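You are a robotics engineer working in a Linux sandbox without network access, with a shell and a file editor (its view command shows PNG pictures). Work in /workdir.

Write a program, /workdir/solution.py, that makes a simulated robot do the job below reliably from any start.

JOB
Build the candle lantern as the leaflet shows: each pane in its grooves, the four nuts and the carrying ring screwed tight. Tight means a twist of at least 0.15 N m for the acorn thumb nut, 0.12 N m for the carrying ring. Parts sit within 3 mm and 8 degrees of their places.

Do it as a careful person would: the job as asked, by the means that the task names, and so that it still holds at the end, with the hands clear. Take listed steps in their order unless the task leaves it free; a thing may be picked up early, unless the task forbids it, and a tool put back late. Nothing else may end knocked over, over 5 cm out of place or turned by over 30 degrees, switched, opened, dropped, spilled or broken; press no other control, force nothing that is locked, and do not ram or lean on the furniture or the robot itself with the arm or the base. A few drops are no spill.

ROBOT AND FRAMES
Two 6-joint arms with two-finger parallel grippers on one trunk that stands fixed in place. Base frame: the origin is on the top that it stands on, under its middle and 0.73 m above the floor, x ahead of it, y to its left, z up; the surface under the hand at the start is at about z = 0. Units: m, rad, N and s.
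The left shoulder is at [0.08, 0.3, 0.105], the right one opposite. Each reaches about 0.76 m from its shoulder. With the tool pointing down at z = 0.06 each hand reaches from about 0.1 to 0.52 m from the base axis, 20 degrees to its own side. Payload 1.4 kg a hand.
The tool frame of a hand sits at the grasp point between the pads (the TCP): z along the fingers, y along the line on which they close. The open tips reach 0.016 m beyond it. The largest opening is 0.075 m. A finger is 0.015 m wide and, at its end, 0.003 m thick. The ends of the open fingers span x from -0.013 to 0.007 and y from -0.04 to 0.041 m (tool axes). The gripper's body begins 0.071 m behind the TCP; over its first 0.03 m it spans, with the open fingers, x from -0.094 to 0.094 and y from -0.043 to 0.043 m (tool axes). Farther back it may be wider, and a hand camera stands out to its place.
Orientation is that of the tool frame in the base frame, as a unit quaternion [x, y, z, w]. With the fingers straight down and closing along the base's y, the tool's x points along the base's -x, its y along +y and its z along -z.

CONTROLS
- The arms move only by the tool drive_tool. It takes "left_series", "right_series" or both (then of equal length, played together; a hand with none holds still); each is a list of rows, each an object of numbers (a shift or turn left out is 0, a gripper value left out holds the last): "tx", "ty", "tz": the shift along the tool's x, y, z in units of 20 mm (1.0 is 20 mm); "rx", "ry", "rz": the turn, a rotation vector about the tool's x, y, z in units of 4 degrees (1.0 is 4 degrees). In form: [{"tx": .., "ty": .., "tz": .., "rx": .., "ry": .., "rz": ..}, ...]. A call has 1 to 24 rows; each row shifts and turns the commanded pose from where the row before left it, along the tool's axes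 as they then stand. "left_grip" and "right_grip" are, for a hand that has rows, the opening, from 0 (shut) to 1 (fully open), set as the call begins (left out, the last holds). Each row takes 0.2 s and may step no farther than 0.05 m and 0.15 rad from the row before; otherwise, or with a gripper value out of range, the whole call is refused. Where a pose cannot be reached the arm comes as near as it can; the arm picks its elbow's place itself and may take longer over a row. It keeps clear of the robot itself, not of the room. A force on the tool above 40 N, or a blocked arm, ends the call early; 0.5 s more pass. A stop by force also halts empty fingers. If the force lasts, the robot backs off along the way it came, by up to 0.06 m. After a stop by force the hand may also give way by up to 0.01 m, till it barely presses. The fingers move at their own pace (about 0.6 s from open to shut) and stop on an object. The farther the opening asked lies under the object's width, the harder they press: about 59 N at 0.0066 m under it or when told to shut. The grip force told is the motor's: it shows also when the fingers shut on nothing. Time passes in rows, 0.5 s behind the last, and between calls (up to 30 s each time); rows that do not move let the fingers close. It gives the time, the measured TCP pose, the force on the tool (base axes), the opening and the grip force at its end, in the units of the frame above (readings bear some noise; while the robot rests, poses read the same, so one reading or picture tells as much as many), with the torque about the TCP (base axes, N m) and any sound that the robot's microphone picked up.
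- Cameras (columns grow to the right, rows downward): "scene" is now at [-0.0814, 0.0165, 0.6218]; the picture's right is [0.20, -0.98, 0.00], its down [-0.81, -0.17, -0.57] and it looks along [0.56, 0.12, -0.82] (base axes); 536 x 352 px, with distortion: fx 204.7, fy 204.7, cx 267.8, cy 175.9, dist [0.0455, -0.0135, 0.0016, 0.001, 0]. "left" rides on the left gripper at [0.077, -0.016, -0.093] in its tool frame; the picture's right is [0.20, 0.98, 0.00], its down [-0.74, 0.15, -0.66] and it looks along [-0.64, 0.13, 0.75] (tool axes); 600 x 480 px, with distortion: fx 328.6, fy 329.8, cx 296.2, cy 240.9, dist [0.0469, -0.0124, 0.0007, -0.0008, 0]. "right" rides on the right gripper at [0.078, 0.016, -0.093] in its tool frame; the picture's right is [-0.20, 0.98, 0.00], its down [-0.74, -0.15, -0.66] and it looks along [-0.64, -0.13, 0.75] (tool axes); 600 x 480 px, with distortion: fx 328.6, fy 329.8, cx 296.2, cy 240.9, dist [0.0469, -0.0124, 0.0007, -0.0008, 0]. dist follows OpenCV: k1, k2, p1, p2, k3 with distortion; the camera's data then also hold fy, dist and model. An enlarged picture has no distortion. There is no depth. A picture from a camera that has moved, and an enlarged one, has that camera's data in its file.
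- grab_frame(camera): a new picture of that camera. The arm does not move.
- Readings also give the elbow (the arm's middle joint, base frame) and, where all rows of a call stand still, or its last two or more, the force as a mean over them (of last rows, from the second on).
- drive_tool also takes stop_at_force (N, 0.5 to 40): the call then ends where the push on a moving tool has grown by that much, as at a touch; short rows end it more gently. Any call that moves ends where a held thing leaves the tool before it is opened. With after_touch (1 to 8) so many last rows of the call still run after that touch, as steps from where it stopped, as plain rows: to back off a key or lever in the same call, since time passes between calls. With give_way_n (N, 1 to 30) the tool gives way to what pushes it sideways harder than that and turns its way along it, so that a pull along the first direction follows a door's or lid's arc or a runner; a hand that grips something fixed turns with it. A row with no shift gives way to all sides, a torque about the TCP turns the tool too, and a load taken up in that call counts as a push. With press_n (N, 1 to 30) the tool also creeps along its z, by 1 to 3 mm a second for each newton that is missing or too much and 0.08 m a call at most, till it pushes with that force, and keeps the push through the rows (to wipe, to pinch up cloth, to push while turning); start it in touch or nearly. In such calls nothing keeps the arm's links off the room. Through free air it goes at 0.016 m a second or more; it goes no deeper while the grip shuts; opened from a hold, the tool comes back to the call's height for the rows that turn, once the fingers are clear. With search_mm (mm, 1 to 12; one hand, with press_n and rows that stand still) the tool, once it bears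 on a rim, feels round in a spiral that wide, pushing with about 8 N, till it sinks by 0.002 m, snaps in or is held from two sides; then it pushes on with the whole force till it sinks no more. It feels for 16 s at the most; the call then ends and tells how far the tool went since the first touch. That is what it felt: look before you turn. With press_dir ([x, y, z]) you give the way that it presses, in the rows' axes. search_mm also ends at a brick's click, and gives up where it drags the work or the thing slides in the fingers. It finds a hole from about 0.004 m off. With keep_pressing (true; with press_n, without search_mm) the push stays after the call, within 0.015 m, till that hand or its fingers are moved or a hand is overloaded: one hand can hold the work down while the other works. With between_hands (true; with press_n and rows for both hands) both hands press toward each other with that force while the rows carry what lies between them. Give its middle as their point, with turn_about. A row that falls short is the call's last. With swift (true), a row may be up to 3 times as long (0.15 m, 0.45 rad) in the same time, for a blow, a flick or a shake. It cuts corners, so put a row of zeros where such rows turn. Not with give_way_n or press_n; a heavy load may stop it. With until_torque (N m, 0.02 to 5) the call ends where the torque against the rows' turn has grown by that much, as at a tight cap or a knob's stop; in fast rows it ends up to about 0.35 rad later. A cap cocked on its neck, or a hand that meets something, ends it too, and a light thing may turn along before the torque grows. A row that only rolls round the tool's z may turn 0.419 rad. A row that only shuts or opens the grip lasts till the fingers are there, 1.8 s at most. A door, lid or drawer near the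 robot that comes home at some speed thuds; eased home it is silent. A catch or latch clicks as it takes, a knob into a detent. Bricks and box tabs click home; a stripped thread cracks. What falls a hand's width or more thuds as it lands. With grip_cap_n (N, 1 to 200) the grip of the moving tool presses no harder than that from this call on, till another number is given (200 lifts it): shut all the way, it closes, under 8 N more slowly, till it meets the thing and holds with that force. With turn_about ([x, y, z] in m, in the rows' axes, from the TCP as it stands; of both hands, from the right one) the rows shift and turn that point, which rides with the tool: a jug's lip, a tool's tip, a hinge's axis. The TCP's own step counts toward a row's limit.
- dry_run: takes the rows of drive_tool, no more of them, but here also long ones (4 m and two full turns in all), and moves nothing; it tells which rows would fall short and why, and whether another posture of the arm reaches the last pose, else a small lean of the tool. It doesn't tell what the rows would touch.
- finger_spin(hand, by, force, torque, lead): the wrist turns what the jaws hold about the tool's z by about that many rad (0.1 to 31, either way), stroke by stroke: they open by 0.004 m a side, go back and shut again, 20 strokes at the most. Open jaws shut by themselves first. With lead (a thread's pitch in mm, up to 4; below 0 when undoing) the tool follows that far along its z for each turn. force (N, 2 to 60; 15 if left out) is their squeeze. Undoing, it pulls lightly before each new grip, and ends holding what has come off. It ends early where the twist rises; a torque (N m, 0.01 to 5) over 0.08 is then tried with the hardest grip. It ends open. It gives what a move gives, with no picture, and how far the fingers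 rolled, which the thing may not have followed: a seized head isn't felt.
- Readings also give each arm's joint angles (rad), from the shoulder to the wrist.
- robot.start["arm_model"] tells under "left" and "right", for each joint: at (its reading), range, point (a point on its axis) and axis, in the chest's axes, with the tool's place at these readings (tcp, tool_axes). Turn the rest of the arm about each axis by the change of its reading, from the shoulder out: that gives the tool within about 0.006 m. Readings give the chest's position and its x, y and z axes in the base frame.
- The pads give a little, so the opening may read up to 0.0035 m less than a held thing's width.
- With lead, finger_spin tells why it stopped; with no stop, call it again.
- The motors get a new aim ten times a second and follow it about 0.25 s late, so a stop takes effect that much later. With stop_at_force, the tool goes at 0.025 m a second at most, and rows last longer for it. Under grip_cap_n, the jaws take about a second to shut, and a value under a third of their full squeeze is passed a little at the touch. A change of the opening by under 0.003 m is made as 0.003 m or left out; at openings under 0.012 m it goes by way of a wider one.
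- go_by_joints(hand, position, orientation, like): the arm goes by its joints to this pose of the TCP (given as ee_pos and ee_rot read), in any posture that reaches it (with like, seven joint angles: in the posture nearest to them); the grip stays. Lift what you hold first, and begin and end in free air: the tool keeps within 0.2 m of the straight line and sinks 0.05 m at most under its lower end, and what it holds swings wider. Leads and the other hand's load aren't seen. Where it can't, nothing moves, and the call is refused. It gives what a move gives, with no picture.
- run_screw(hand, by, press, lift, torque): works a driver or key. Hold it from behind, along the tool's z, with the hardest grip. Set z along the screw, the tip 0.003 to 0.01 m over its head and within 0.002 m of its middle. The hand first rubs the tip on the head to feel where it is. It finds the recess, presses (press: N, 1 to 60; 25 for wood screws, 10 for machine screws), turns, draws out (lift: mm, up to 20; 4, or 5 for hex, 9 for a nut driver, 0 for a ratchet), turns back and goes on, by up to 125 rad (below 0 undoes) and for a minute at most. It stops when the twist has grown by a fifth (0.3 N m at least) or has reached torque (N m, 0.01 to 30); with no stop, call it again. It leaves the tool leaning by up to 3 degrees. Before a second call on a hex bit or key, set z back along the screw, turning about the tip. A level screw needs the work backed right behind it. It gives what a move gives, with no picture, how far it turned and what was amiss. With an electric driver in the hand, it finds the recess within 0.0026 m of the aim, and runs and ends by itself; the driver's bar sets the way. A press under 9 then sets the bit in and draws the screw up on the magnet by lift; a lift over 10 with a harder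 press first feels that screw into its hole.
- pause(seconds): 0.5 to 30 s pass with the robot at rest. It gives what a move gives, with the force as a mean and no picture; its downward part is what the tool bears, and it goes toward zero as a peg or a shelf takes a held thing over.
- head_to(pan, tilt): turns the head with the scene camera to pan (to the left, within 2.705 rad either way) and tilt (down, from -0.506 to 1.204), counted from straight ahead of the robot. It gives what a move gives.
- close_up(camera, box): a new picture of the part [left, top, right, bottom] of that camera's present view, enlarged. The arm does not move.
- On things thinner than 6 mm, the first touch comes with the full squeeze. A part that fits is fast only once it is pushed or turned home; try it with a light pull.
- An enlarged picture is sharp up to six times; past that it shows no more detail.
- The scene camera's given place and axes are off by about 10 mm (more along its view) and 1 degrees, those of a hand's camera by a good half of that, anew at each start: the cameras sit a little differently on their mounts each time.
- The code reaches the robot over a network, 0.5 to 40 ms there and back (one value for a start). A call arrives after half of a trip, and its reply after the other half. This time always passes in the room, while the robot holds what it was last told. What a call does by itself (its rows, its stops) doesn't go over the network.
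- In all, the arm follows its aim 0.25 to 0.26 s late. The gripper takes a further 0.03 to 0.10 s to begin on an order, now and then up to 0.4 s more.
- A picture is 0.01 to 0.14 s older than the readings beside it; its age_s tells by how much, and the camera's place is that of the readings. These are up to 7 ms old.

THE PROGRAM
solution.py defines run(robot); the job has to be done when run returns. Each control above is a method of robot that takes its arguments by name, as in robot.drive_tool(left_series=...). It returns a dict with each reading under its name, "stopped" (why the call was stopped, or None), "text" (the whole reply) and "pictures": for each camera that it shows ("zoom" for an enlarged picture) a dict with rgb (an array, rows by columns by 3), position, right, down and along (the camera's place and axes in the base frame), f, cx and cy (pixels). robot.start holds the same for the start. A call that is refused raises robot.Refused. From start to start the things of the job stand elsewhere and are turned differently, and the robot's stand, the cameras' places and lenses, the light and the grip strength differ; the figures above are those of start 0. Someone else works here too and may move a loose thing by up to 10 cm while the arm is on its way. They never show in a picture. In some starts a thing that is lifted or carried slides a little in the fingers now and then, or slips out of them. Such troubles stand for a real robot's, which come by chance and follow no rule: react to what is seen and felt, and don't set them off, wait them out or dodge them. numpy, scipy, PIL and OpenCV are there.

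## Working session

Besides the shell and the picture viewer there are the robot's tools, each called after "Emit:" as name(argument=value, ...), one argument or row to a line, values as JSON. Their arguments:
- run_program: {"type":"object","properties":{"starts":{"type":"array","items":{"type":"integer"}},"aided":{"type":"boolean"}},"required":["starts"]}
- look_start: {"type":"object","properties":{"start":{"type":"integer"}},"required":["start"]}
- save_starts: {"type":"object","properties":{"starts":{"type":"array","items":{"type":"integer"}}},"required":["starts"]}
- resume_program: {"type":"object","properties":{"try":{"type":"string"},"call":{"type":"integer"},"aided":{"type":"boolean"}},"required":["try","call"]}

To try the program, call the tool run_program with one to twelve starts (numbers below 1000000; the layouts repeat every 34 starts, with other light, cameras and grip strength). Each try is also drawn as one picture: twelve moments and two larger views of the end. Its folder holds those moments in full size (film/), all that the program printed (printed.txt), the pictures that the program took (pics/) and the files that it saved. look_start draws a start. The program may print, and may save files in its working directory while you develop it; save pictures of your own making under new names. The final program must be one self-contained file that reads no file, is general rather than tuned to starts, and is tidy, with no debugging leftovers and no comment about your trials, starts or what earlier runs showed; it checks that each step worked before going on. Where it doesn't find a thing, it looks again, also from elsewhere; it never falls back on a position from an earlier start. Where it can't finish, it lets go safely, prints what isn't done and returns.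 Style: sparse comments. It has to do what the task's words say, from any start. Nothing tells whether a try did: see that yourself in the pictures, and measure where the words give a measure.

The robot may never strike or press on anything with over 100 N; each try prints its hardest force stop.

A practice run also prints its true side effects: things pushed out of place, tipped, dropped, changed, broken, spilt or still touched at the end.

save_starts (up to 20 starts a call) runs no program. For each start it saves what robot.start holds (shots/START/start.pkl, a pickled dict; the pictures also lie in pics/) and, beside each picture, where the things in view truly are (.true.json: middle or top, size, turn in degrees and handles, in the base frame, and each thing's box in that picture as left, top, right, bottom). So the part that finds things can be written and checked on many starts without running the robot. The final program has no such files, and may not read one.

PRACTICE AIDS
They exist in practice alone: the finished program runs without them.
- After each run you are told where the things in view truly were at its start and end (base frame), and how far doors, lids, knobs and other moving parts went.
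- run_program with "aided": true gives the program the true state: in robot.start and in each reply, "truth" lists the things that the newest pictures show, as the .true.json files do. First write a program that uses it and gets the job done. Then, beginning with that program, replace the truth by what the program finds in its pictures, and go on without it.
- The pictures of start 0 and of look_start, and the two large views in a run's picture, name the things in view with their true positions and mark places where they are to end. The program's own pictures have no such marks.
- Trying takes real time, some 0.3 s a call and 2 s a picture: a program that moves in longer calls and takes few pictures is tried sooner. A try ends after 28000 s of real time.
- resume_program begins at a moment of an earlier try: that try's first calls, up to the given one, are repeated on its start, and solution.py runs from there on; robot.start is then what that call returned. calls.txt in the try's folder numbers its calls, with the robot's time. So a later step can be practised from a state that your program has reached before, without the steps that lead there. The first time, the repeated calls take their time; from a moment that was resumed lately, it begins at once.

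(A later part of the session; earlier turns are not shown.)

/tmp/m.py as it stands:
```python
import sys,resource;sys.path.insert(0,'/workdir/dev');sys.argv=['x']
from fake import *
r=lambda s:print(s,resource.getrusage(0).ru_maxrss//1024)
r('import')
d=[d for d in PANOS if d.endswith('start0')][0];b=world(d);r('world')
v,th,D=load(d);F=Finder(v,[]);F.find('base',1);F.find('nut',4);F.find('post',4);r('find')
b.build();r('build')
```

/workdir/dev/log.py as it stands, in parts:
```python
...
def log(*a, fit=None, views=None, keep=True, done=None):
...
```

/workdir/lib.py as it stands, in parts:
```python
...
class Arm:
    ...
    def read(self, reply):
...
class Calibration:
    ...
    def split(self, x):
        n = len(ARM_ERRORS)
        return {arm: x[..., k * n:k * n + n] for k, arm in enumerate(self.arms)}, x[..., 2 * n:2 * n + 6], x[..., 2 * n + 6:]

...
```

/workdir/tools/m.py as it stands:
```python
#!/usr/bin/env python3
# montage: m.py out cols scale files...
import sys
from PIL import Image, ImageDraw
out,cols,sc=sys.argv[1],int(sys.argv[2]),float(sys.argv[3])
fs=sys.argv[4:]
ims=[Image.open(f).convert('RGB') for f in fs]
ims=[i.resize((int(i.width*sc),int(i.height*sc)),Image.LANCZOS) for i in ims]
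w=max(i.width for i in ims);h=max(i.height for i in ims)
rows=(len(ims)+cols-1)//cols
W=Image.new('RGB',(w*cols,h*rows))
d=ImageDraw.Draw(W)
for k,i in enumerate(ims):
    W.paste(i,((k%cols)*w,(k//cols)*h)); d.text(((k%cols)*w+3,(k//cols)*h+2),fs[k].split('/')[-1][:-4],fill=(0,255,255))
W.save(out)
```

```bash
cd /workdir && sed -n 10,60p src/70_handle.py && cat src/78_site.py
```

```text
class Hold:
    """The ways to hold one kind of part: poses of the tool in the part's frame."""

    def __init__(self, grips, symmetry, width, gap, force, play):
        self.grips, self.symmetry = grips.reshape(-1, 4, 4), symmetry.reshape(-1, 4, 4)
        self.width, self.gap, self.force, self.play = np.multiply(width, MM), gap * MM, force, play


def pinch(heights, tilts, depth, offsets=(0,)):
    """Tool poses that put the point at each height of the part this far beyond the TCP (mm)."""
    height, tilt, offset = grid(heights, tilts, offsets)
    return shift(offset * MM, 0, height * MM) @ tool(0, tilt) @ shift(z=-depth * MM)


def hoop_pinch(tilts):
    return shift(z=HOOP_AT) @ pinch([0], tilts, 3) @ shift(0.004)


def either_end(length):
    return np.array([np.eye(4), shift(z=length) @ turn(X, PI)])


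USUAL_PLAY = spread(1.5, 0.4, 1.5, 0.7, 2, 0.7)
HOLDS = {
    "socket": Hold(pinch([30.5], degrees(0, 50, 5), 8), ROUND, 42, 52, 25, USUAL_PLAY),
    "candle": Hold(pinch([54], degrees(0, 60, 5), 5), ROUND, 35, 46, 25, USUAL_PLAY),
    "post": Hold(FOUR_WAYS[:, None] @ pinch([98, 113], degrees(-112, 112, 8), 10),
                 turn(Z, PI / 4) @ either_end(POST_LENGTH) @ turn(Z, -PI / 4), 20, 32, 50, spread(1, 0.3, 1, 0.5, 1.5, 0.5)),
    "pane": Hold(pinch([100, 110], degrees(-50, 55, 5), 2, [0, 15]), TWO_WAYS[:, None] @ either_end(PANE_HEIGHT),
                 3, 18, 59, spread(1.5, 0.3, 1.5, 0.5, 1.5, 0.7)),
    "roof": Hold(ROUND[:6, None] @ pinch([59.5], degrees(0, 50, 5), 0), FOUR_WAYS, 40, 54, 59, spread(1.5, 0.4, 1.5, 0.7, 3, 0.7)),
    "nut": Hold(pinch([15], degrees(0, 50, 5), 7), ROUND, 22, 32, 20, USUAL_PLAY),
    "ring": Hold(FOUR_WAYS[:2, None] @ hoop_pinch(degrees(0, 55, 5)), TWO_WAYS, (9, 42), 56, 40, USUAL_PLAY),
}
PASSED_BY_HAND = "post", "pane"


def stacked(poses, top, step=0.015):
    """The poses on the way up from each pose."""
    return above(poses[..., None, :, :], np.linspace(0, top, int(top / step) + 2))


def backed(poses, distance):
    return poses @ shift(z=-distance)


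def tool_ways(name, poses, top, turns):
    """For each pose of a part and each grip, the tool's poses on the way up and through the turns."""
    tools = poses[:, None, None] @ turns @ HOLDS[name].grips[:, None]
    return stacked(tools, top, 0.025).reshape(tools.shape[:2] + (-1, 4, 4))
# ------------------------------------------------------ the lantern's place

class Step:
    """A step of the leaflet: its seats, each in all its equal turns, and how its parts get there."""

    def __init__(self, seats, height, guide_top, limit, turns=STILL):
        self.seats, self.limit, self.turns = above(seats, height), limit, turns
        self.entry, self.top = guide_top - height, max(ROD_TOP, guide_top) + 0.014 - height
        depth = min(0.013, self.entry + 0.002 if len(turns) > 1 else self.entry - 0.002)
        self.depths = np.linspace(depth, 0.004, int(depth / 0.004))[::-1]


STEPS = {"socket": Step(ROUND[None], FLOOR, PEG_TOP, 0.0004),
         "candle": Step(ROUND[None], FLOOR + CUP_FLOOR, FLOOR + CUP_TOP, 0.0004),
         "post": Step(CORNERS[:, None], FLOOR, ROD_TOP, 0.0003),
         "pane": Step(SIDES[:, None] @ TWO_WAYS, FLOOR, EAVES, 0.0003),
         "roof": Step(FOUR_WAYS[None], EAVES, ROD_TOP, 0.0003),
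         "nut": Step(CORNERS[:, None] @ ROUND, SEAT_HEIGHT["nut"] + THREAD, ROD_TOP, 0.0003, FIRST_TURN),
         "ring": Step(ROUND[None], SEAT_HEIGHT["ring"] + THREAD, EAVES + STUD_TOP, 0.0003, FIRST_TURN)}
WALLS = plain((-66, 66, -66, 66, 0, 150), (-25, 25, -25, 25, 150, 205))
ROD_GRIPS = (ROUND[:, None] @ pinch([70, 110], degrees(35, 60, 5), 5)).reshape(-1, 4, 4)
ROD_GAP = 0.028
DRAG_RADIUS = 0.074


@functools.cache
def hardest_tasks():
    """For each seat on the lantern's rim, the tool's ways to it that keep clear of the lantern, in the base's frame."""
    built, tasks = [Frame("base", shape=SHAPES["base"])], []
    for name, step in STEPS.items():
        parts = [Frame(name, T, shape=SHAPES[name]) for T in step.seats[:, 0]]
        if len(parts) == 4:
            ways, points = tool_ways(name, step.seats[0], step.top, step.turns), cloud_of(built + parts[1:])
            ways = ways[downward(ways)]
            tools = ways.reshape(-1, 4, 4)
            room = [shape.nearest(T, points) - margin for side in (1, -1)
                    for T, shape, margin in gripper(side, tools, HOLDS[name].gap, 0.008)]
            ways = ways[np.min(room, 0).reshape(len(ways), -1).min(1) > 0.006]
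            tasks += list(FOUR_WAYS[:, None, None] @ ways[::len(ways) // 100 + 1, [0, ways.shape[1] // 2, -1]])
        built += parts
    return tasks


def dragged(pose, rods, pulls, steps=10):
    """The poses that the base goes through when rods (given in its frame) are pulled straight."""
    poses = [np.tile(pose, (len(rods), 1, 1))]
    for _ in range(steps):
        lever = (poses[-1][:, :3, :3] @ rods[:, :3, 3:])[..., 0]
        spin = np.cross(lever, pulls / steps) / (DRAG_RADIUS ** 2 + 2 * ROD_AT ** 2)
        x, y, _ = (poses[-1][:, :3, 3] + pulls / steps - np.cross(spin, lever)).T
        poses.append(flat(x, y, yaw_of(poses[-1]) + spin[:, Z]))
    return np.stack(poses, 1)


class Arranger(Screwer):
    """Slides the base to where the arms reach all round it, and clears the table next to it."""

    def site_rating(self, poses, least=0):
        """The ease of the hardest step with the base at any of these poses, as long as that is above the least."""
        for pose, ways in itertools.product(poses, hardest_tasks()):
            if max(comfort(side, joints_for(side, pose @ ways)).max() for side in (1, -1)) < least:
                return 0
        rating = 1
        for pose, ways in itertools.product(poses, hardest_tasks()):
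            rating = min(rating, max(self.ease(arm, pose @ ways, 0.03, self.things).max() for arm in self.arms))
            if rating < least:
                return 0
        return rating

    def in_the_way(self, way):
        things = [f for f in self.things if not f.under(self.base)]
        rooms = [self.base.shape.nearest(way, cloud_of([f])) for f in things]
        return [f for f, room in zip(things, rooms) if room.min() < min(0.008, room[0] - 0.002)]

    def rod_grip(self, way, rod):
        """The ease, the arm and the grip for dragging the base along this way."""
        grips, plans = rod @ ROD_GRIPS, []
        for arm in self.arms:
            ease = self.ease(arm, backed(way[0] @ grips[:, None], np.array([0, HOVER / 2, HOVER])), ROD_GAP, ())
            some = np.flatnonzero(ease > 0.3)
            ways = backed(way[[5, -1, -1]] @ grips[some, None], np.array([0, 0, HOVER]))
            ease[some] = np.minimum(ease[some], self.ease(arm, ways, ROD_GAP, [self.base]))
            k = np.argmax(np.minimum(ease, 0.8) - 3 * grips[:, 2, 3] + 0.05 * ease)
            plans.append((ease[k], arm, grips[k]))
        return max(plans, key=lambda plan: plan[0])

    def plan_drag(self):
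        """The cheapest drag to a good place: the base's way, the things in it, the arm and its grip."""
        count = 2500
        rods = self.rng.choice(CORNERS, count)
        ways = dragged(self.base.T, rods, self.rng.normal(size=(count, 3)) * self.rng.uniform(0.01, 0.13, (count, 1)) * [1, 1, 0])
        x, y = ways[:, -1, :2, 3].T
        lengths = norm((ways[:, -1] - ways[:, 0])[:, :2, 3]) + 0.05 * abs(wrap(yaw_of(ways[:, -1]) - yaw_of(ways[:, 0])))
        best, plan = 0.5, None
        for k in np.argsort(lengths):
            if abs(x[k] - 0.265) > 0.075 or abs(y[k]) > 0.12 or lengths[k] > best:
                continue
            blockers = self.in_the_way(ways[k])
            cost = lengths[k] + sum(0.06 if f.name in HOLDS and f.name != "pane" else 1 for f in blockers)
            least = max(0.55, 0.75 - (best - cost) / 0.4)
            rating = cost < best and self.site_rating(ways[k, -1] @ turn(Z, degrees(-5, 5, 10)), least)
            if rating:
                ease, arm, grip = self.rod_grip(ways[k], rods[k])
                if ease > 0.4:
                    best, plan = cost + 0.4 * max(0, 0.75 - rating) - 0.005, (ways[k], blockers, arm, grip)
        return plan

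    def drag(self, arm, way, grip):
        base = self.base
        if self.approach(arm, base, grip, ROD_GAP, backed):
            arm.grip(0, 30)
            if 0.002 < arm.gap < 0.008:
                arm.follow(base.T @ inv(way[0]) @ way @ grip, 0.15, stop_at_force=30)
                log("dragged", arm.force, mmdeg(to_twist(inv(way[-1] @ grip) @ arm.hand.pose)))
                base.T = way[norm((way @ grip - arm.hand.pose)[:, :3, 3]).argmin()]
                arm.glide(arm.hand.pose)
            arm.grip(ROD_GAP)
        arm.glide(backed(arm.commanded, HOVER))

    def make_room(self, way, blockers=()):
        """Moves away the parts that are in the base's way or would be hard to reach once the walls are up."""
        walls = Frame("walls", way[-1], shape=WALLS)
        for part in [f for name in ("post", "roof", "nut", "ring", "socket", "candle") for f in self.loose(name)]:
            later = 0
            if part not in blockers:
                things = self.things
                self.things = [f for f in things if f is not self.base] + [walls]
                later = max(c.ease.max() for c in self.beginnings(part))
                self.things = things
            log("room", part.name, later)
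            if later < 0.4:
                self.relocate(part, max(1.3 * later, 0.2), taken=apply(way[::5], WALLS.cloud[::3]).reshape(-1, 3))

    def place_base(self):
        for attempt in range(4):
            log("site", self.site_rating([self.base.T]), self.base.T[:2, 3], yaw_of(self.base.T) / DEG)
            plan = not self.site_rating([self.base.T], 0.5 - 0.08 * attempt) and self.plan_drag()
            if not plan:
                break
            way, blockers, arm, grip = plan
            log("drag", way[-1, :2, 3], yaw_of(way[-1]) / DEG, [f.name for f in blockers], arm.name, grip[2, 3])
            self.make_room(way, blockers)
            self.drag(arm, way, grip)
            self.survey()
```

```bash
cd /workdir && for s in 2 13 16; do echo "=== $s"; grep -n "TROUBLE" runs/040_start$s/log.txt | head -3; done; n=$(grep -n TROUBLE runs/040_start2/log.txt | head -1 | cut -d: -f1); sed -n "$((n-42)),$((n+3))p" runs/040_start2/log.txt | cut -c1-200
```

```text
=== 2
355:[593 c686 1887s cpu68] TROUBLE the nut is not where it was
359:[602 c698 1906s cpu70] TROUBLE the nut is not where it was
363:[611 c710 1925s cpu72] TROUBLE the nut is not where it was
=== 13
=== 16
267:[477 c459 1392s cpu59] TROUBLE the post does not go in
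349:[602 c565 1684s cpu71] TROUBLE the post does not go in
439:[753 c699 1898s cpu83] TROUBLE the post does not go in
[533 c623 1749s cpu56] inspect roof [0.81, 0.92, 0.82, 0.0, 0.85, 0.92] 0.241 [ 0.12 -0.27 -0.38 -0.05  0.05 -0.12] [ 1.05  1.83 -0.74 -0.06 -0.14 -0.09] [ 0.83  0.13 -0.03 -0.06 -0.02 -0.03]
[534 c623 1749s cpu56] miss [-2.61  1.27  0.12  0.03  0.32  0.37] [-0.3  0.9 -5.3]
[536 c627 1753s cpu56] inspect roof [0.81, 0.95, 0.82, 0.0, 0.92, 0.93] 0.235 [ 0.03 -0.01 -0.06 -0.04  0.01 -0.04] [ 0.55  1.05  0.31  0.11 -0.02 -0.22] [-0.14 -0.27  0.    0.07  0.11 -0.02]
[537 c627 1753s cpu56] miss [-1.04  1.08 -0.17  0.05  0.24  0.23] [ 3.4 -0.3  0.2]
[539 c631 1757s cpu57] inspect roof [0.81, 0.97, 0.82, 0.0, 0.9, 0.93] 0.243 [-0.01  0.05  0.03  0.04 -0.02  0.03] [-0.07  0.41  0.03  0.03  0.06 -0.03] [-0.05 -0.05 -0.    0.02  0.13 -0.05]
[540 c631 1757s cpu57] miss [-0.23 -0.02  1.09  0.23  0.31  0.01] [ 0.5  0.2 -3.4]
[541 c631 1757s cpu57] peck -0.8 0.0
[542 c632 1759s cpu57] miss [-0.49  0.04  0.76  0.12  0.54  0.13] [ 5.  -3.5  1.7]
[543 c633 1762s cpu57] miss [-0.27 -0.08  0.84  0.16  0.38 -0.02] [ 3.  -0.7 -0.6]
[544 c634 1764s cpu57] miss [-0.11  0.02  1.43  0.25  0.46  0.  ] [ 2.1 -1.  -0.1]
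[545 c635 1766s cpu57] miss [ 0.51 -0.04  2.72  0.09  0.32 -0.05] [ 2.4 -0.2  3.1]
[546 c636 1767s cpu57] miss [ 0.22  0.56  1.24  0.08  0.31 -0.04] [-4.1  3.8 -7.8]
[547 c641 1773s cpu57] sits roof 0.898 [ 0.4  -0.33 -0.14 -0.19 -0.07 -0.16]
[548 c641 1773s cpu57] done advance so1 ca1 po4 pa4 ro1 nu0 ri0
[549 c641 1774s cpu58] plan nut 1.054 left [1.11, 1.17, 1.09, 1.09]
[550 c645 1785s cpu58] locate nut 0.819 [-0.14 -0.5   0.   -0.    0.01 -3.48] [ 0.06  0.31  0.27 -0.27 -0.44 -0.03]
[552 c647 1787s cpu58] locate nut 0.676 [ 0.39  0.9   0.01  0.   -0.    2.13] [ 0.95 -0.6   0.95  0.08  0.01 -0.02]
[555 c649 1789s cpu58] at grip [-0.19  0.31 -0.16 -0.24 -0.25  0.39]
[556 c650 1791s cpu58] gripped nut 21.3 16.2
[558 c654 1803s cpu60] inspect nut [0.74, 0.67, 0.82, 0.84] 0.259 [ 1.73 -0.31  0.34 -0.59 -3.47  0.49] [-0.8   0.42 -0.73 -0.36  0.01 -0.18] [ 0.   -0.14 -0.01  0.02  0.01 -0.22]
[559 c654 1803s cpu60] miss [-1.38  0.82  0.14  1.37 -3.4   0.33] [-1.2 -1.  -0.8]
[562 c658 1812s cpu61] inspect nut [0.8, 0.78, 0.85, 0.88] 0.231 [ 0.17 -0.05  0.03  0.06 -1.01 -0.03] [ 0.09 -0.81 -0.37 -0.05  0.06 -0.11] [ 0.44  0.29 -0.05 -0.09 -0.09 -0.14]
[563 c658 1812s cpu61] miss [-0.28 -0.99 -0.01  0.12 -1.07  0.15] [-1.2  1.3 -2.2]
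[565 c661 1817s cpu63] inspect nut [0.78, 0.85, 0.84, 0.89] 0.235 [-0.18 -0.05  0.23 -0.18  0.38  0.14] [-0.21 -0.14  0.03 -0.17 -0.05 -0.02] [ 0.2   0.04 -0.04 -0.03 -0.04  0.39]
[566 c661 1817s cpu63] miss [ 0.36  0.54 -0.3   0.7   0.21 -0.49] [-0.4 -0.9 -0.4]
[567 c661 1817s cpu63] peck -0.8 0.0
[568 c662 1823s cpu63] miss [ 6.16 -1.39  5.2  -0.06 -2.05 -0.3 ] [-1.2 -0.2  9. ]
[569 c663 1828s cpu63] miss [ 0.55 -0.04 -0.62  0.34 -0.1  -0.24] [-2.2  4.7 -4.8]
[573 c668 1835s cpu64] inspect nut [0.68, 0.57, 0.84, 0.87] 0.261 [-0.37 -0.21 -1.77 -0.13  0.88  0.15] [ 0.24  0.45 -0.1  -0.25 -0.08 -0.25] [-0.16  0.   -0.03 -0.07 -0.08  0.2 ]
[574 c668 1835s cpu64] miss [-1.1   0.13  1.44  0.46  1.01 -0.04] [-0.2  0.7  1.6]
[576 c671 1840s cpu65] inspect nut [0.56, 0.65, 0.85, 0.88] 0.246 [ 0.13  0.03 -0.23 -0.31  1.1   0.21] [ 0.38  0.07  0.25 -0.02  0.17 -0.04] [-0.03  0.13 -0.01 -0.07 -0.02  0.04]
[577 c671 1840s cpu65] miss [-1.03 -0.23 -0.7   0.49  1.5  -0.09] [ 1.6 -4.   2.6]
[581 c676 1848s cpu66] inspect nut [0.55, 0.78, 0.84, 0.87] 0.232 [-0.12 -0.01 -0.12 -0.2   0.66  0.14] [ 0.47  0.28 -0.33  0.37 -0.18  0.05] [-0.01  0.13 -0.02 -0.03  0.   -0.06]
[582 c676 1848s cpu66] miss [-1.02 -0.56 -0.03 -0.01  0.5  -0.32] [ 0.  3. -3.]
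[585 c678 1851s cpu66] peck -1.0 0.0
[586 c679 1855s cpu66] miss [ 1.85 -0.38  4.15 -0.13 -0.5   0.04] [-0.6  0.1  8.6]
[587 c680 1876s cpu66] miss [  0.04  -3.2    2.21  -0.75  -0.47 -59.53] [-0.6  1.2  8.6]
[588 c684 1883s cpu68] sits nut 0.539 [ 1.45  0.09  2.22 -0.11 -0.51 -0.09]
[589 c684 1883s cpu68] start_thread: sits badly
[590 c684 1883s cpu68] done advance so1 ca1 po4 pa4 ro1 nu1 ri0
[591 c684 1883s cpu68] strokes left 15.0 155.0 80.0 0.008
[592 c686 1887s cpu68] locate nut 0.394 [ 0.84 -0.49 -0.    0.    0.01 -0.21] [ 0.26  0.54 -0.2   0.27 -0.51 -0.11]
[593 c686 1887s cpu68] TROUBLE the nut is not where it was
[599 c695 1898s cpu70] survey {'roof': 0, 'pane': 0, 'post': 0, 'socket': 0, 'candle': 0, 'ring': 1, 'nut': 3}
[600 c695 1899s cpu70] strokes left 15.0 155.0 80.0 0.008
[601 c698 1906s cpu70] locate nut 0.362 [ 0.24 -1.62  0.   -0.01  0.01 -0.58] [ 0.55  0.95  2.89 -0.05 -0.5  -0.02]
```

```bash
cd /workdir && cat > dev/s1.py <<'E'
import re,sys,glob
for d in sorted(glob.glob(f'runs/{sys.argv[1]}_start*')):
    L=open(d+'/log.txt').read().split('\n'); cur=None; out=[]
    for i,l in enumerate(L):
        m=re.search(r'\] plan (\w+)',l)
        if m: cur=m.group(1)
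        if cur==sys.argv[2]:
            t=l.split('] ',1)[-1]
            if t.startswith('peck'):
                out.append('  P '+re.sub(r'\s+',' ',L[i+1].split('miss',1)[-1]))
            if t.startswith('sits'):
                p=L[i-1].split('] ',1)[-1]
                out.append(('  T '+re.sub(r'\s+',' ',p.split('miss',1)[-1]) if p.startswith('miss') else '  E')+' '+re.sub(r'\s+',' ',t[5:]))
    print(d); print('\n'.join(out))
E
python3 dev/s1.py 040 nut | grep -v "^  E" | sed -E 's/(-?[0-9]+\.[0-9])[0-9]+/\1/g' | cut -c1-130
```

```text
runs/040_start0
  P  [ 0.3 -1.4 1.9 -0.4 -0.4 -0.1] [-1.2 2.4 0.5]
  T  [ -0.0 -0.5 -0.7 -0.0 -0.4 -60.0] [-3.4 2.3 2.2] nut 0.8 [ 0.5 -0.6 0.2 0.4 0.0 -0.0]
  P  [ 0.5 0.2 1.9 -0.0 -0.1 -0.0] [2.3 1.3 2.5]
  T  [ 0.1 0.5 -0.6 -0.0 -0.1 -59.6] [-1.3 -6. -2.4] nut 0.8 [-0.1 0.2 0.0 0.1 0.0 0.0]
  P  [ 0.7 -0.4 1.6 -0.0 -0.2 -0.3] [ 0. -0.1 6.5]
  T  [ 0.6 0.8 -0.8 -0.1 -0.2 -59.5] [-2.3 0.4 2.9] nut 0.8 [-0.5 -0.2 -0.1 -0.0 0.5 0.0]
  P  [ 0.6 -0.0 1.4 0.0 -0.0 0.3] [ 2.8 -2.5 3.7]
  T  [ -0.1 0.5 -0.8 -0. -0.2 -59.6] [-3.7 -0.4 -0.1] nut 0.8 [-0.3 0.2 -0.1 0.0 0.3 -0.0]
runs/040_start10
  P  [-0.3 -0.3 2.1 -0.4 0.2 0.0] [ 0.8 -0.6 6.5]
  T  [ -0.0 0.2 -0.3 -0.1 -0.4 -59.6] [-0.7 -4.1 -0.8] nut 0.8 [ 1.3 -0.3 0.1 0.0 -0.0 0. ]
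  P  [ 0.5 0.7 2. 0.0 -0.1 0.2 ] [-3.7 -4.4 0.5]
  T  [ 0.2 0.3 -0.1 -0.2 -0.4 -59.8] [-1.3 0.5 8. ] nut 0.8 [-0.2 -0.2 -0.1 0.1 0.1 0.1]
  P  [ 0.5 0.2 1.6 0.0 -0.5 0.0] [3.2 2.7 4.3]
  T  [ -0.6 -0.3 -0.7 -0.2 -0.0 -60.1] [ 2. -2.8 -2.5] nut 0.8 [-0.2 0.0 -0.5 0.0 0.0 -0.0]
  P  [ 0.4 -0.7 2.7 -0.3 -0.1 -0.3] [0.8 1. 4.5]
  T  [ 0.1 0.6 0.2 -0.0 -0.2 -59.6] [-1.4 -5.4 -2.1] nut 0.8 [ 0.4 0.4 0.3 -0.2 0.0 -0.0]
runs/040_start13
  P  [ 0.1 0.5 1.6 0.0 -0.3 0.0] [ 0.7 -1.7 8.2]
  T  [ -0.7 -0.1 -1.0 -0.5 0.0 -59.3] [-1.3 -3.8 3.5] nut 0.8 [-0.8 -0.0 0.3 -0.0 0.2 -0.1]
  P  [ 1.1 1.0 1.6 -0.1 -0.4 0.1] [1.2 1.6 1.2]
  T  [ 0.3 0.7 -0.5 0.1 0.1 -59.7] [-0.7 -4.9 -3. ] nut 0.8 [-0.2 0.1 -0.0 -0.1 0.3 -0.0]
  P  [-0.3 -1.3 1.1 -0.3 0.0 -0.3 ] [-6.2 -3.1 -3. ]
  T  [ 0.0 -0.3 -0.9 -0.2 -0.5 -59.8 ] [-1. -3.4 0.6] nut 0.8 [ 0.1 -0.3 0.1 -0.0 0.2 -0.1]
runs/040_start16

runs/040_start18
  P  [ 0.9 2.2 5.5 -0.2 -0.2 0.0] [-1. -2.8 6.8]
  P  [ 0.4 -0.0 1.6 -0.0 0.0 0.1] [2.6 2.9 1.8]
  T  [ 0.3 1.1 -0.4 0.2 -0.4 -59.5] [2.5 1.8 1.9] nut 0.8 [ 0.3 -0.2 -0.4 -0.2 0.0 0.0]
  P  [ 0.6 -0.5 3.2 0.0 -0.2 0.0] [1. 0.5 0.7]
  T  [ -0.2 -0.5 -0.0 -0.3 0.1 -59.7] [ 1.6 -4.8 -3.6] nut 0.8 [-0.3 0.2 0.2 0.2 -0.0 -0.0]
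  P  [ 0.5 0.7 2.5 0.1 -0.3 0.1] [-0.7 -1.1 4.6]
  T  [ -0.1 0.0 -0.2 0.2 -0.3 -59.3] [-5.1 1.4 1.1] nut 0.9 [-0.3 -0.0 0.3 -0. 0.6 0.0]
  P  [ 0.8 0.4 1.9 0.1 -0.2 0.2] [-0.8 1.5 0.3]
  T  [ 0.2 0.4 -0.4 0.2 -0.3 -59.4] [-1.7 -0.4 0.4] nut 0.8 [-0.2 0.2 -0.1 -0.0 0.4 -0.0]
runs/040_start2
  P  [ 6.1 -1.3 5.2 -0.0 -2.0 -0.3 ] [-1.2 -0.2 9. ]
  P  [ 1.8 -0.3 4.1 -0.1 -0.5 0.0] [-0.6 0.1 8.6]
  T  [ 0.0 -3.2 2.2 -0.7 -0.4 -59.5] [-0.6 1.2 8.6] nut 0.5 [ 1.4 0.0 2.2 -0.1 -0.5 -0.0]
runs/040_start3
  P  [ 0.5 0.1 2.4 -0.0 -0.3 -0.1] [0.6 0.3 6.6]
  T  [ 0. -1.2 -0.0 -0.7 -0.3 -59.6] [-0.1 -0.8 5.4] nut 0.8 [-0.3 0.2 0.8 -0.2 0.0 -0.0]
  P  [ 0.7 -0.2 1.8 -0.0 -0.0 -0.2] [ 2.1 -0.7 5.6]
  T  [ -0.7 -1.3 -0.8 -0.4 -0.4 -59.6 ] [-3.4 -2.1 0. ] nut 0.8 [-0.3 -0.2 0.1 -0. 0.2 0.0]
  P  [ 0.5 0.2 3.0 0.2 -0.0 -0.0] [3.6 2.4 8.2]
  T  [ 0.4 0.3 0.3 0.1 -0.4 -59.7 ] [-2.5 -3.9 0.2] nut 0.9 [-0.1 -0.2 0.4 0.1 0.1 -0.0]
  P  [0.1 0.0 2.1 0.0 0.1 0.3] [3.3 0.7 7.9]
  T  [ -0.5 -0.3 -0.6 -0.1 0.2 -59.8] [1.4 0. 5.8] nut 0.9 [-0.2 -0.9 0.2 0.0 0.4 -0.0]
runs/040_start4
  P  [ 0.8 0.8 1.9 -0.3 -0.1 0.4] [ 0.4 -1. 3.4]
  T  [ -0.6 -0.7 -0.4 -0.3 0.3 -59.3] [-2.3 -1.9 -1.7] nut 0.8 [-0.7 -0.4 0.3 -0.1 0.2 -0.0]
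  P  [ 0.4 -1.3 1.4 -0.2 0.1 -0.2] [ 1.5 -2.2 6.1]
  T  [ 0.0 -0.0 -0.8 -0.3 -0.1 -59.6] [-3.6 2.3 -0.9] nut 0.8 [ 0.5 -0.4 -0.1 0.1 0.2 0.0]
  P  [-0.0 0.2 2.4 0.0 -0.0 -0.1] [ 3.8 -4.8 4.6]
  T  [ -0.1 1.0 -0.2 0.5 0.3 -59.7] [-3.8 1.6 -0.5] nut 0.8 [ 0.0 0.2 -0. 0.0 0.2 -0.0]
runs/040_start5
  P  [-0.2 -0.8 1.6 -0.2 -0.6 -0.0] [-3.3 -2.7 6.3]
  T  [ -0.2 -0.4 -0.5 0.3 -0.3 -59.3] [-1.8 -3.4 2.4] nut 0.8 [-0.1 0.1 -0.0 0. 0.2 0.0]
  P  [ 0.4 -0.4 1.8 -0.1 0.0 0.0] [3.1 2. 8.6]
  T  [ 0.3 -0.0 -0.8 0.0 -0.1 -59.5] [-1. -2.5 4.2] nut 0.9 [ 0.3 -0.6 -0.1 -0.0 0.3 -0.0]
  P  [ 0.6 -0.0 1.8 0.3 -0.4 -0.2] [-0.2 -0.6 6.5]
  T  [ 0.1 -0.9 -1.1 0.0 -0.3 -59.4] [-3. -1.1 2.5] nut 0.8 [-0.6 -0.0 0.3 -0.0 0.3 -0.0]
  P  [ 0.7 -0.1 1.7 -0. -0.3 -0.1 ] [ 2.2 -4.3 4.1]
  T  [ -0.2 -0.4 -0.7 -0.3 -0.2 -59.6] [-4.9 0.6 -2.3] nut 0.8 [-0.0 -0.3 -0.3 -0.0 0.3 -0. ]
runs/040_start7
  P  [ 0.8 0.2 1.9 -0.3 0. 0.4] [ 0.7 -0.4 8.4]
  T  [ -0.3 0.1 -0.6 -0.1 0.4 -59.4] [ 0.6 -0.5 5.4] nut 0.8 [ 0.3 -0.0 -0.0 0.0 0.4 0.1]
  P  [ 1.1 1.1 1.6 0.3 -0.7 0.2] [0.9 1.7 7.5]
  T  [ 0.1 0.5 -1.1 0.4 -0.5 -59.5] [-2.2 -3.5 2.1] nut 0.8 [ 0.3 -0.3 -0.7 -0.0 0.1 -0.0]
  P  [ 1.3 -0.4 1.7 -0.3 -0.7 0.2 ] [-0.5 -2.9 3.8]
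  T  [ 0.7 -0.6 -0.7 -0.3 -0.6 -59.4] [-2.6 1.8 -0.6] nut 0.8 [ 0.4 0.1 0.4 -0.2 0.2 -0.2]
  P  [ 0.3 -0.8 2.0 -0.2 -0.2 -0.1] [2.2 1.5 5. ]
  T  [ 0.3 -0.3 -0.0 -0.1 -0.7 -59.5] [-2.2 -4.1 -1.4] nut 0.8 [ 0.5 -0.3 0.0 0.0 0.4 -0.0]
runs/040_start9
  P  [ 0.0 0.3 2.3 -0.2 -0.6 0.2] [ 0.4 -0.2 6.5]
  T  [ -0.0 0. -0.4 -0.0 -0.3 -59.2] [-1.5 -1.3 5.1] nut 0.8 [ 0.2 0.0 1.1 -0.1 0.3 0.0]
  P  [ 0.1 0.1 7.3 -0.6 -0.9 -0.2] [-1. -1.8 13.2]
  P  [ 0.6 0.8 6.6 -0.3 -1.1 -0.2] [-0.1 -1.6 11.3]
  P  [-0.2 -0.1 6.6 -0.6 -0.7 -0.3 ] [-0.4 -1.8 12.7]
  P  [ 0.6 1.0 6.7 -0.2 -0.8 -0.1] [-1.1 -0.8 13.3]
  P  [ 0.1 0.4 6.7 -0.5 -0.9 -0.0] [ 0.6 -3.5 13.2]
  P  [ 1.3 0.1 2.7 -0.2 -0.6 0.1] [-2.3 -2.3 3.4]
  T  [ 1.4 -0.8 0.7 0.3 -0.5 -59.3] [-3.4 -2.3 -0.9] nut 0.8 [ 1.1 0.6 0.7 -0.1 -0.0 0.0]
  P  [ 0.3 0.3 1.5 -0.1 -0.1 -0.2] [-4.9 6.1 0.6]
  T  [ 0.1 -0.4 -0.5 -0.2 -0.4 -59.6] [-6.6 3.3 -2.8] nut 0.8 [-0.4 0.0 0.3 0.1 -0.0 -0.0]
  P  [ 0.5 -0.3 3.6 -0.4 -0.5 -0.2] [0.9 0.5 9.5]
  T  [ 0.2 -0.1 1.1 -0.0 -0.3 -59.6] [-1. -0.8 4.2] nut 0.8 [ 0.1 -0.4 2.1 0.1 0.5 0.0]
```

```bash
cd /workdir && ls runs/040_start2/L05[89]* && python3 tools/m.py /tmp/a.png 1 0.9 runs/040_start2/L0588* runs/040_start2/L0592* && grep -n "SEAT_HEIGHT\|ROD_TOP\|EAVES\|STUD_TOP" src/20_shapes.py | head -20
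```

```text
runs/040_start2/L0581_inspect.jpg
runs/040_start2/L0588_sits.jpg
runs/040_start2/L0592_locate.jpg
7:ROD_AT, ROD_TOP, FLOOR, RIM = 0.052, 0.157, 0.018, 0.022
10:ROOF_PLATE, ROOF_CAP, STUD_TOP = 0.003, 0.061, 0.073
13:EAVES = FLOOR + POST_LENGTH
14:SEAT_HEIGHT = {"nut": EAVES + ROOF_PLATE, "ring": EAVES + ROOF_CAP}
```

View /tmp/a.png

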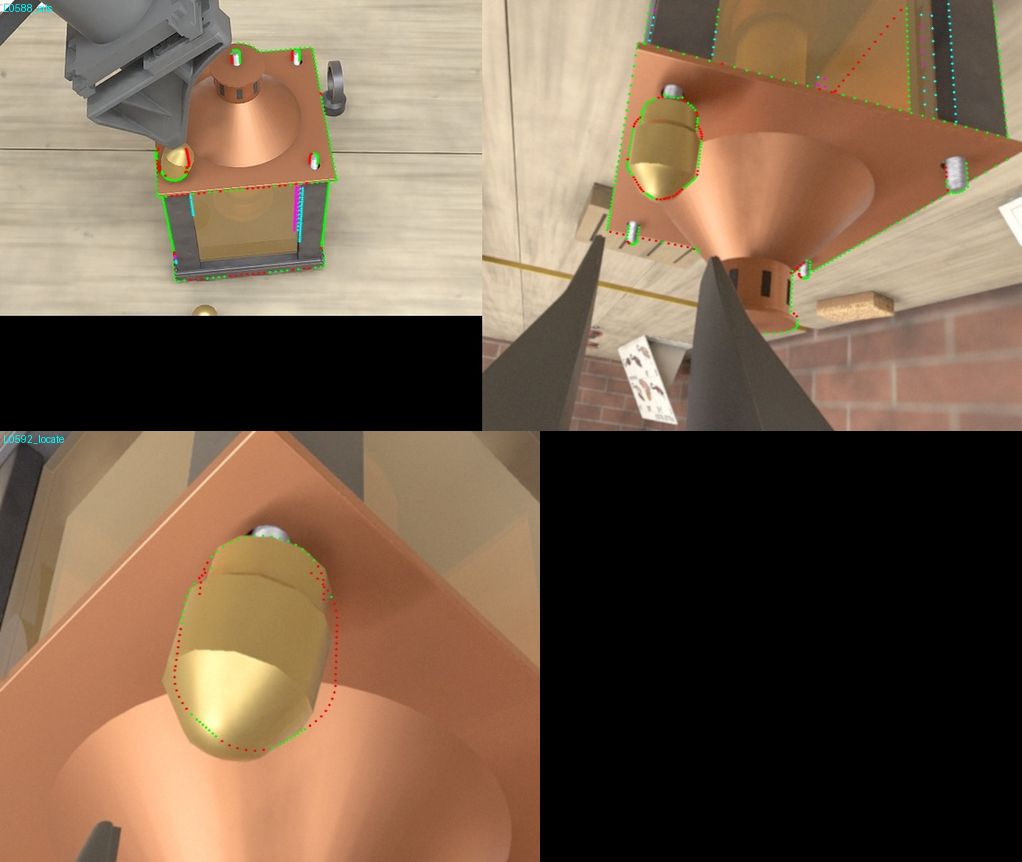

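```bash
cd /workdir && grep -l "slipped" runs/*/log.txt runs/*/printed.txt | head -20; for s in 4 7; do grep -B4 -A1 "slipped" runs/040_start$s/log.txt | cut -c1-220; done; tail -12 runs/040_start13/log.txt | cut -c1-250; cat runs/040_start13/printed.txt | head -20; tail -5 runs/040_start13/calls.txt | cut -c1-300
```

```text
runs/033_start1/log.txt
runs/040_start4/log.txt
runs/040_start7/log.txt
runs/032_start8/printed.txt
runs/033_start1/printed.txt
runs/040_start4/printed.txt
runs/040_start7/printed.txt
[131 c91 299s cpu38] locate socket 0.851 [-0.25  0.07 -0.    0.    0.    0.  ] [-0.28 -0.04 -0.23  0.01 -0.01 -0.  ]
[134 c92 301s cpu38] at grip [ 0.85 -0.38 -0.42 -0.17  0.3  -0.1 ]
[135 c93 303s cpu38] gripped socket 41.3 23.5
   !! 94 drive_tool stopped in row 6 (right hand): the held thing left the tool; the commanded pose is now the measured one []
[136 c94 307s cpu38] TROUBLE the socket slipped out of the fingers
[162 c104 334s cpu45] survey {'roof': 1, 'pane': 4, 'post': 4, 'socket': 1, 'candle': 1, 'ring': 0, 'nut': 4}
--
[599 c645 1852s cpu76] locate nut 0.76 [-0.04  0.04 -0.    0.01 -0.    0.31] [-0.34 -0.02 -0.37  0.08  0.02 -0.06]
[602 c646 1853s cpu76] at grip [ 0.41  0.02 -0.74  0.1   0.14  0.08]
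[603 c647 1855s cpu76] gripped nut 21.3 16.6
   !! 648 drive_tool stopped in row 6 (right hand): the held thing left the tool; the commanded pose is now the measured one []
[604 c648 1857s cpu76] TROUBLE the nut slipped out of the fingers
[612 c657 1870s cpu78] survey {'roof': 0, 'pane': 0, 'post': 0, 'socket': 0, 'candle': 0, 'ring': 0, 'nut': 3}
[216 c169 486s cpu38] locate post 0.951 [ 0.    0.19  0.08 -0.23  0.   -0.03] [-0.15  0.12  1.15 -0.33 -0.07 -0.05]
[219 c171 488s cpu38] at grip [ 0.06  0.39 -0.64 -0.17 -0.05 -0.33]
[220 c172 491s cpu38] gripped post 19.8 55.2
   !! 173 drive_tool stopped in row 8 (left hand): the held thing left the tool; the commanded pose is now the measured one []
[221 c173 494s cpu38] TROUBLE the post slipped out of the fingers
[242 c183 519s cpu44] survey {'roof': 1, 'pane': 4, 'post': 4, 'socket': 0, 'candle': 0, 'ring': 1, 'nut': 4}
   !! 994 drive_tool stopped in row 7 (right hand): the torque grew by the amount asked; the commanded pose is now the measured one []
[753 c994 3451s cpu98] stroke 15 21.3 36 5.86 True 0.01 -0.05 [-3.3 -1.1 -1. ]
   !! 998 drive_tool stopped in row 10 (right hand): the torque grew by the amount asked; the commanded pose is now the measured one []
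[754 c998 3471s cpu98] stroke 59 21.1 15 5.9 True -0.09 -0.05 [-2.8 -1.8 -0.4]
   !! 1002 drive_tool stopped in row 3 (right hand): the torque grew by the amount asked; the commanded pose is now the measured one []
[755 c1002 3480s cpu98] stroke 15 21.4 7 5.92 True -0.03 -0.06 [-3.6 -2.2  0.5]
[756 c1007 3488s cpu99] sits nut 0.796 [ 0.35 -0.05  0.1  -0.12  0.03  0.91]
[757 c1007 3488s cpu99] done advance so1 ca1 po4 pa4 ro1 nu3 ri0
[758 c1007 3489s cpu100] plan nut 0.522 right [0.6, 0.76, 0.0, 0.98]
[759 c1009 3494s cpu101] locate nut 0.706 [ 0.56  0.78 -0.   -0.    0.    0.29] [ 0.16 -0.5  -0.37  0.03 -0.06  0.  ]
[762 c1012 3496s cpu101] locate nut 0.72 [ 0.63 -0.54  0.    0.01  0.    0.06] [ 0.74  0.35  0.26  0.07  0.   -0.06]
   !! 1015 drive_tool stopped in row 1 (right hand): the force on the tool passed its limit at 44 N (the readings are from after the stop); the commanded pose is now the measured one []
lf.robot.drive_tool(**options)
  File "solution.py", line 2389, in call
    r = getattr(s.r, k)(**kw); s.n += 1; s.last = r
    return self._answer()
Refused: row 1 steps farther than a row can; nothing moved

1011 1802.9 s drive_tool
1012 1802.9 s close_up
1013 1803.9 s drive_tool
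1014 1805.2 s drive_tool
1015 1806.4 s drive_tool
```

```bash
cd /workdir && grep -B3 "slipped" runs/033_start1/log.txt runs/032_start8/printed.txt | cut -c1-220; ls runs/040_start13/ | grep -v "^[LF]0\|^ck_"; ls runs/040_start13/film; python3 tools/m.py /tmp/a.png 2 0.8 runs/040_start13/L0759* runs/040_start13/L0762* $(ls runs/040_start13/film/* | tail -2)
```

```text
runs/033_start1/log.txt-[182 c179 290s cpu23] at grip [ 1.7  -0.89 -0.39  0.61  0.7   0.08]
runs/033_start1/log.txt-[183 c180 291s cpu23] gripped post 19.7 54.4
runs/033_start1/log.txt-   !! 181 drive_tool stopped in row 7 (left hand): the held thing left the tool; the commanded pose is now the measured one []
runs/033_start1/log.txt:[184 c181 293s cpu23] TROUBLE the post slipped out of the fingers
--
runs/032_start8/printed.txt-  File "solution.py", line 852, in play
runs/032_start8/printed.txt-    return self.send(np.column_stack([np.interp(at, length, column) for column in path.T]), **options)
runs/032_start8/printed.txt-  File "solution.py", line 835, in send
runs/032_start8/printed.txt:    raise Lost(f"the {self.load.name} slipped out of the fingers")
runs/032_start8/printed.txt:<run_path>.Lost: the post slipped out of the fingers
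calls.txt
film
film.png
log.txt
pics
printed.txt
solution.py
00_0s.png
01_45s.png
02_105s.png
03_172s.png
04_271s.png
05_422s.png
06_649s.png
07_801s.png
08_990s.png
09_1226s.png
10_1513s.png
11_1806s.png
```

View /tmp/a.png

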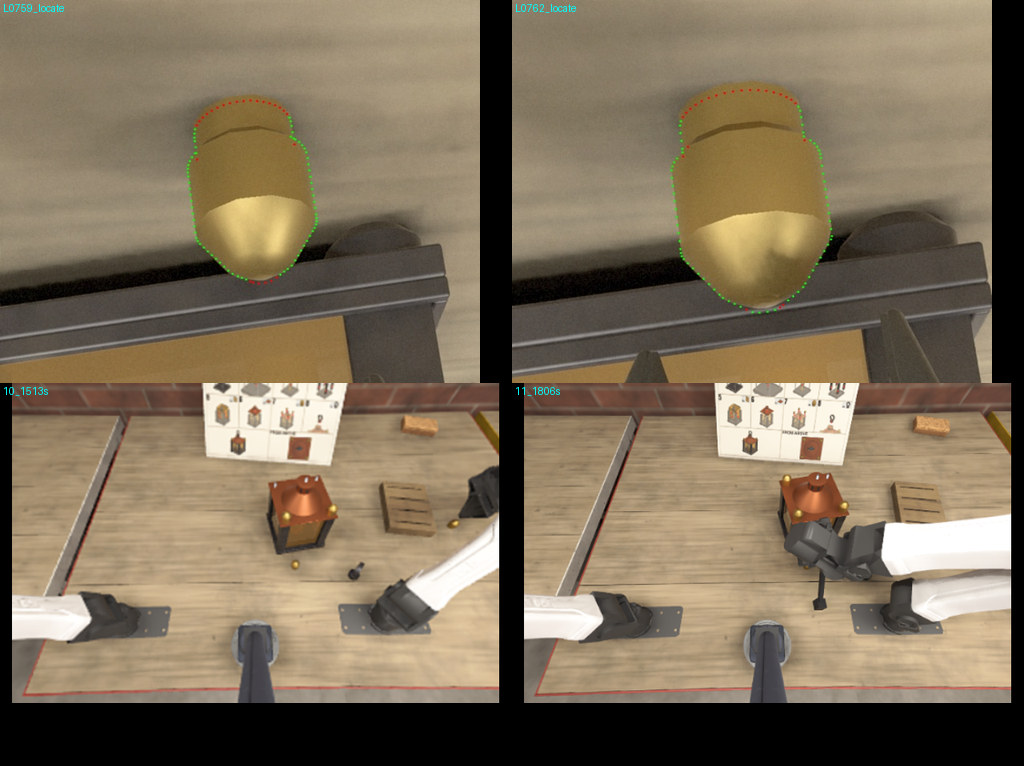

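```bash
cd /workdir && sed -n '/^def hand_shape\|^HANDS\|^FINGERS\|^ARM_LINKS\|^PEDESTAL\|^MAST\|^FENCE/,+9p' src/20_shapes.py | head -70; cat dev/v3.py; head -20 dev/util.py
```

```text
def hand_shape(side):
    s = plain((-94, 7, -43, 43, -90, -71), (-94, -70, -20, 20, -110, -90))
    s.lathe([(30, -196), (30, -90)], DARK, shift(-0.044), outline=False)
    camera = 0.083, -0.017 * side, -0.104
    return strut(strut(s, camera, camera, 0.016), (-0.02, 0, -0.118), (0.07, -0.015 * side, -0.108), 0.005)


FINGERS = {side: finger_shape(side) for side in (1, -1)}
HANDS = {side: hand_shape(side) for side in (1, -1)}
ARM_LINKS = {1: plain((-32, 32, -38, 38, -32, 298)),
PEDESTAL = plain((-45, 50, -48, 48, -105, 35), (-38, 38, -112, 112, -105, -100))
# The mast and the pedestal with the margins that the controller keeps from them.
MAST = strut(Shape(), (-0.012, 0, 0.01), (-0.13, 0, 0.62), 0.048)
FENCE = plain((-53, 58, -58, 58, -105, 42), (-58, 58, -132, 132, -105, -78))
SHAPES = {
    "base": base_shape(),
    "socket": Shape(0.002).lathe([(0, 0), (13, 0), (13, 17), (27, 17), (27, 20), (21, 20), (21, 36), (0, 36)], BRASS),
    "candle": Shape(0.003).lathe([(0, 0), (15.6, 0), (17.4, 2), (17.4, 62), (15.6, 64), (0, 64)], WAX)
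    .lathe([(1, 64), (1, 72)], DARK, outline=False),
    "post": post_shape(False),
import sys, os, glob; sys.path.insert(0, ".")
exec(open("lib.py").read()); exec(open("dev/log.py").read())
for run in sys.argv[1:]:
  for path in sorted(glob.glob(f"runs/{run}/F*.pkl")):
    row = []
    for grooved, searches in ((0, [1]), (1, [1]), (1, (1, 1, 2.5, 0.5))):
        views, groups, free, others = load_fit(path)
        for b in [b for g in groups for b in g] + others:
            if b.name == "post": b.shape = SHAPES["grooved post" if grooved else "post"]
        t = time.process_time()
        fit = Fit(views, groups, free, others, searches)
        row += [[round(fit.quality(*g), 2) for g in groups], round(time.process_time() - t, 1)]
    print(path[-8:-4], groups[0][0].name, len(views), *row[:4:2], *row[4:], mmdeg((fit.x * fit.sigmas)[:6]))
import sys; sys.path.insert(0,'/workdir')
from lib import *
import pickle
from PIL import Image
np.set_printoptions(precision=2,suppress=True,linewidth=200)
def overlay(fit,view,sc=1,crop=False,gamma=0.7):
    im=cv2.resize((255*(view.rgb/255)**gamma).astype(np.uint8),None,fx=sc,fy=sc,interpolation=cv2.INTER_CUBIC)
    U=[]
    for t in fit.traces:
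        if t.view is view:
            U.append(t.uv)
            for p,a in zip(t.uv,t.agreement()): cv2.circle(im,tuple(np.round(((p+0.5)*sc-0.5)*4).astype(int)),4,(0,255,0) if a else (255,0,0),-1,cv2.LINE_AA,2)
    if crop and U:
        U=np.vstack(U)*sc;a=np.maximum(U.min(0)-25,0).astype(int);b=(U.max(0)+25).astype(int);im=im[a[1]:b[1],a[0]:b[0]]
    return im
def montage(ims,cols,f='/tmp/a.png'):
    w=max(i.shape[1] for i in ims);h=max(i.shape[0] for i in ims);W=np.zeros((h*((len(ims)+cols-1)//cols),w*cols,3),np.uint8)
    for k,i in enumerate(ims): W[k//cols*h:k//cols*h+i.shape[0],k%cols*w:k%cols*w+i.shape[1]]=i
    Image.fromarray(W).save(f)
def mmdeg(x): return np.r_[x[:3]*1000,x[3:]/DEG]
```

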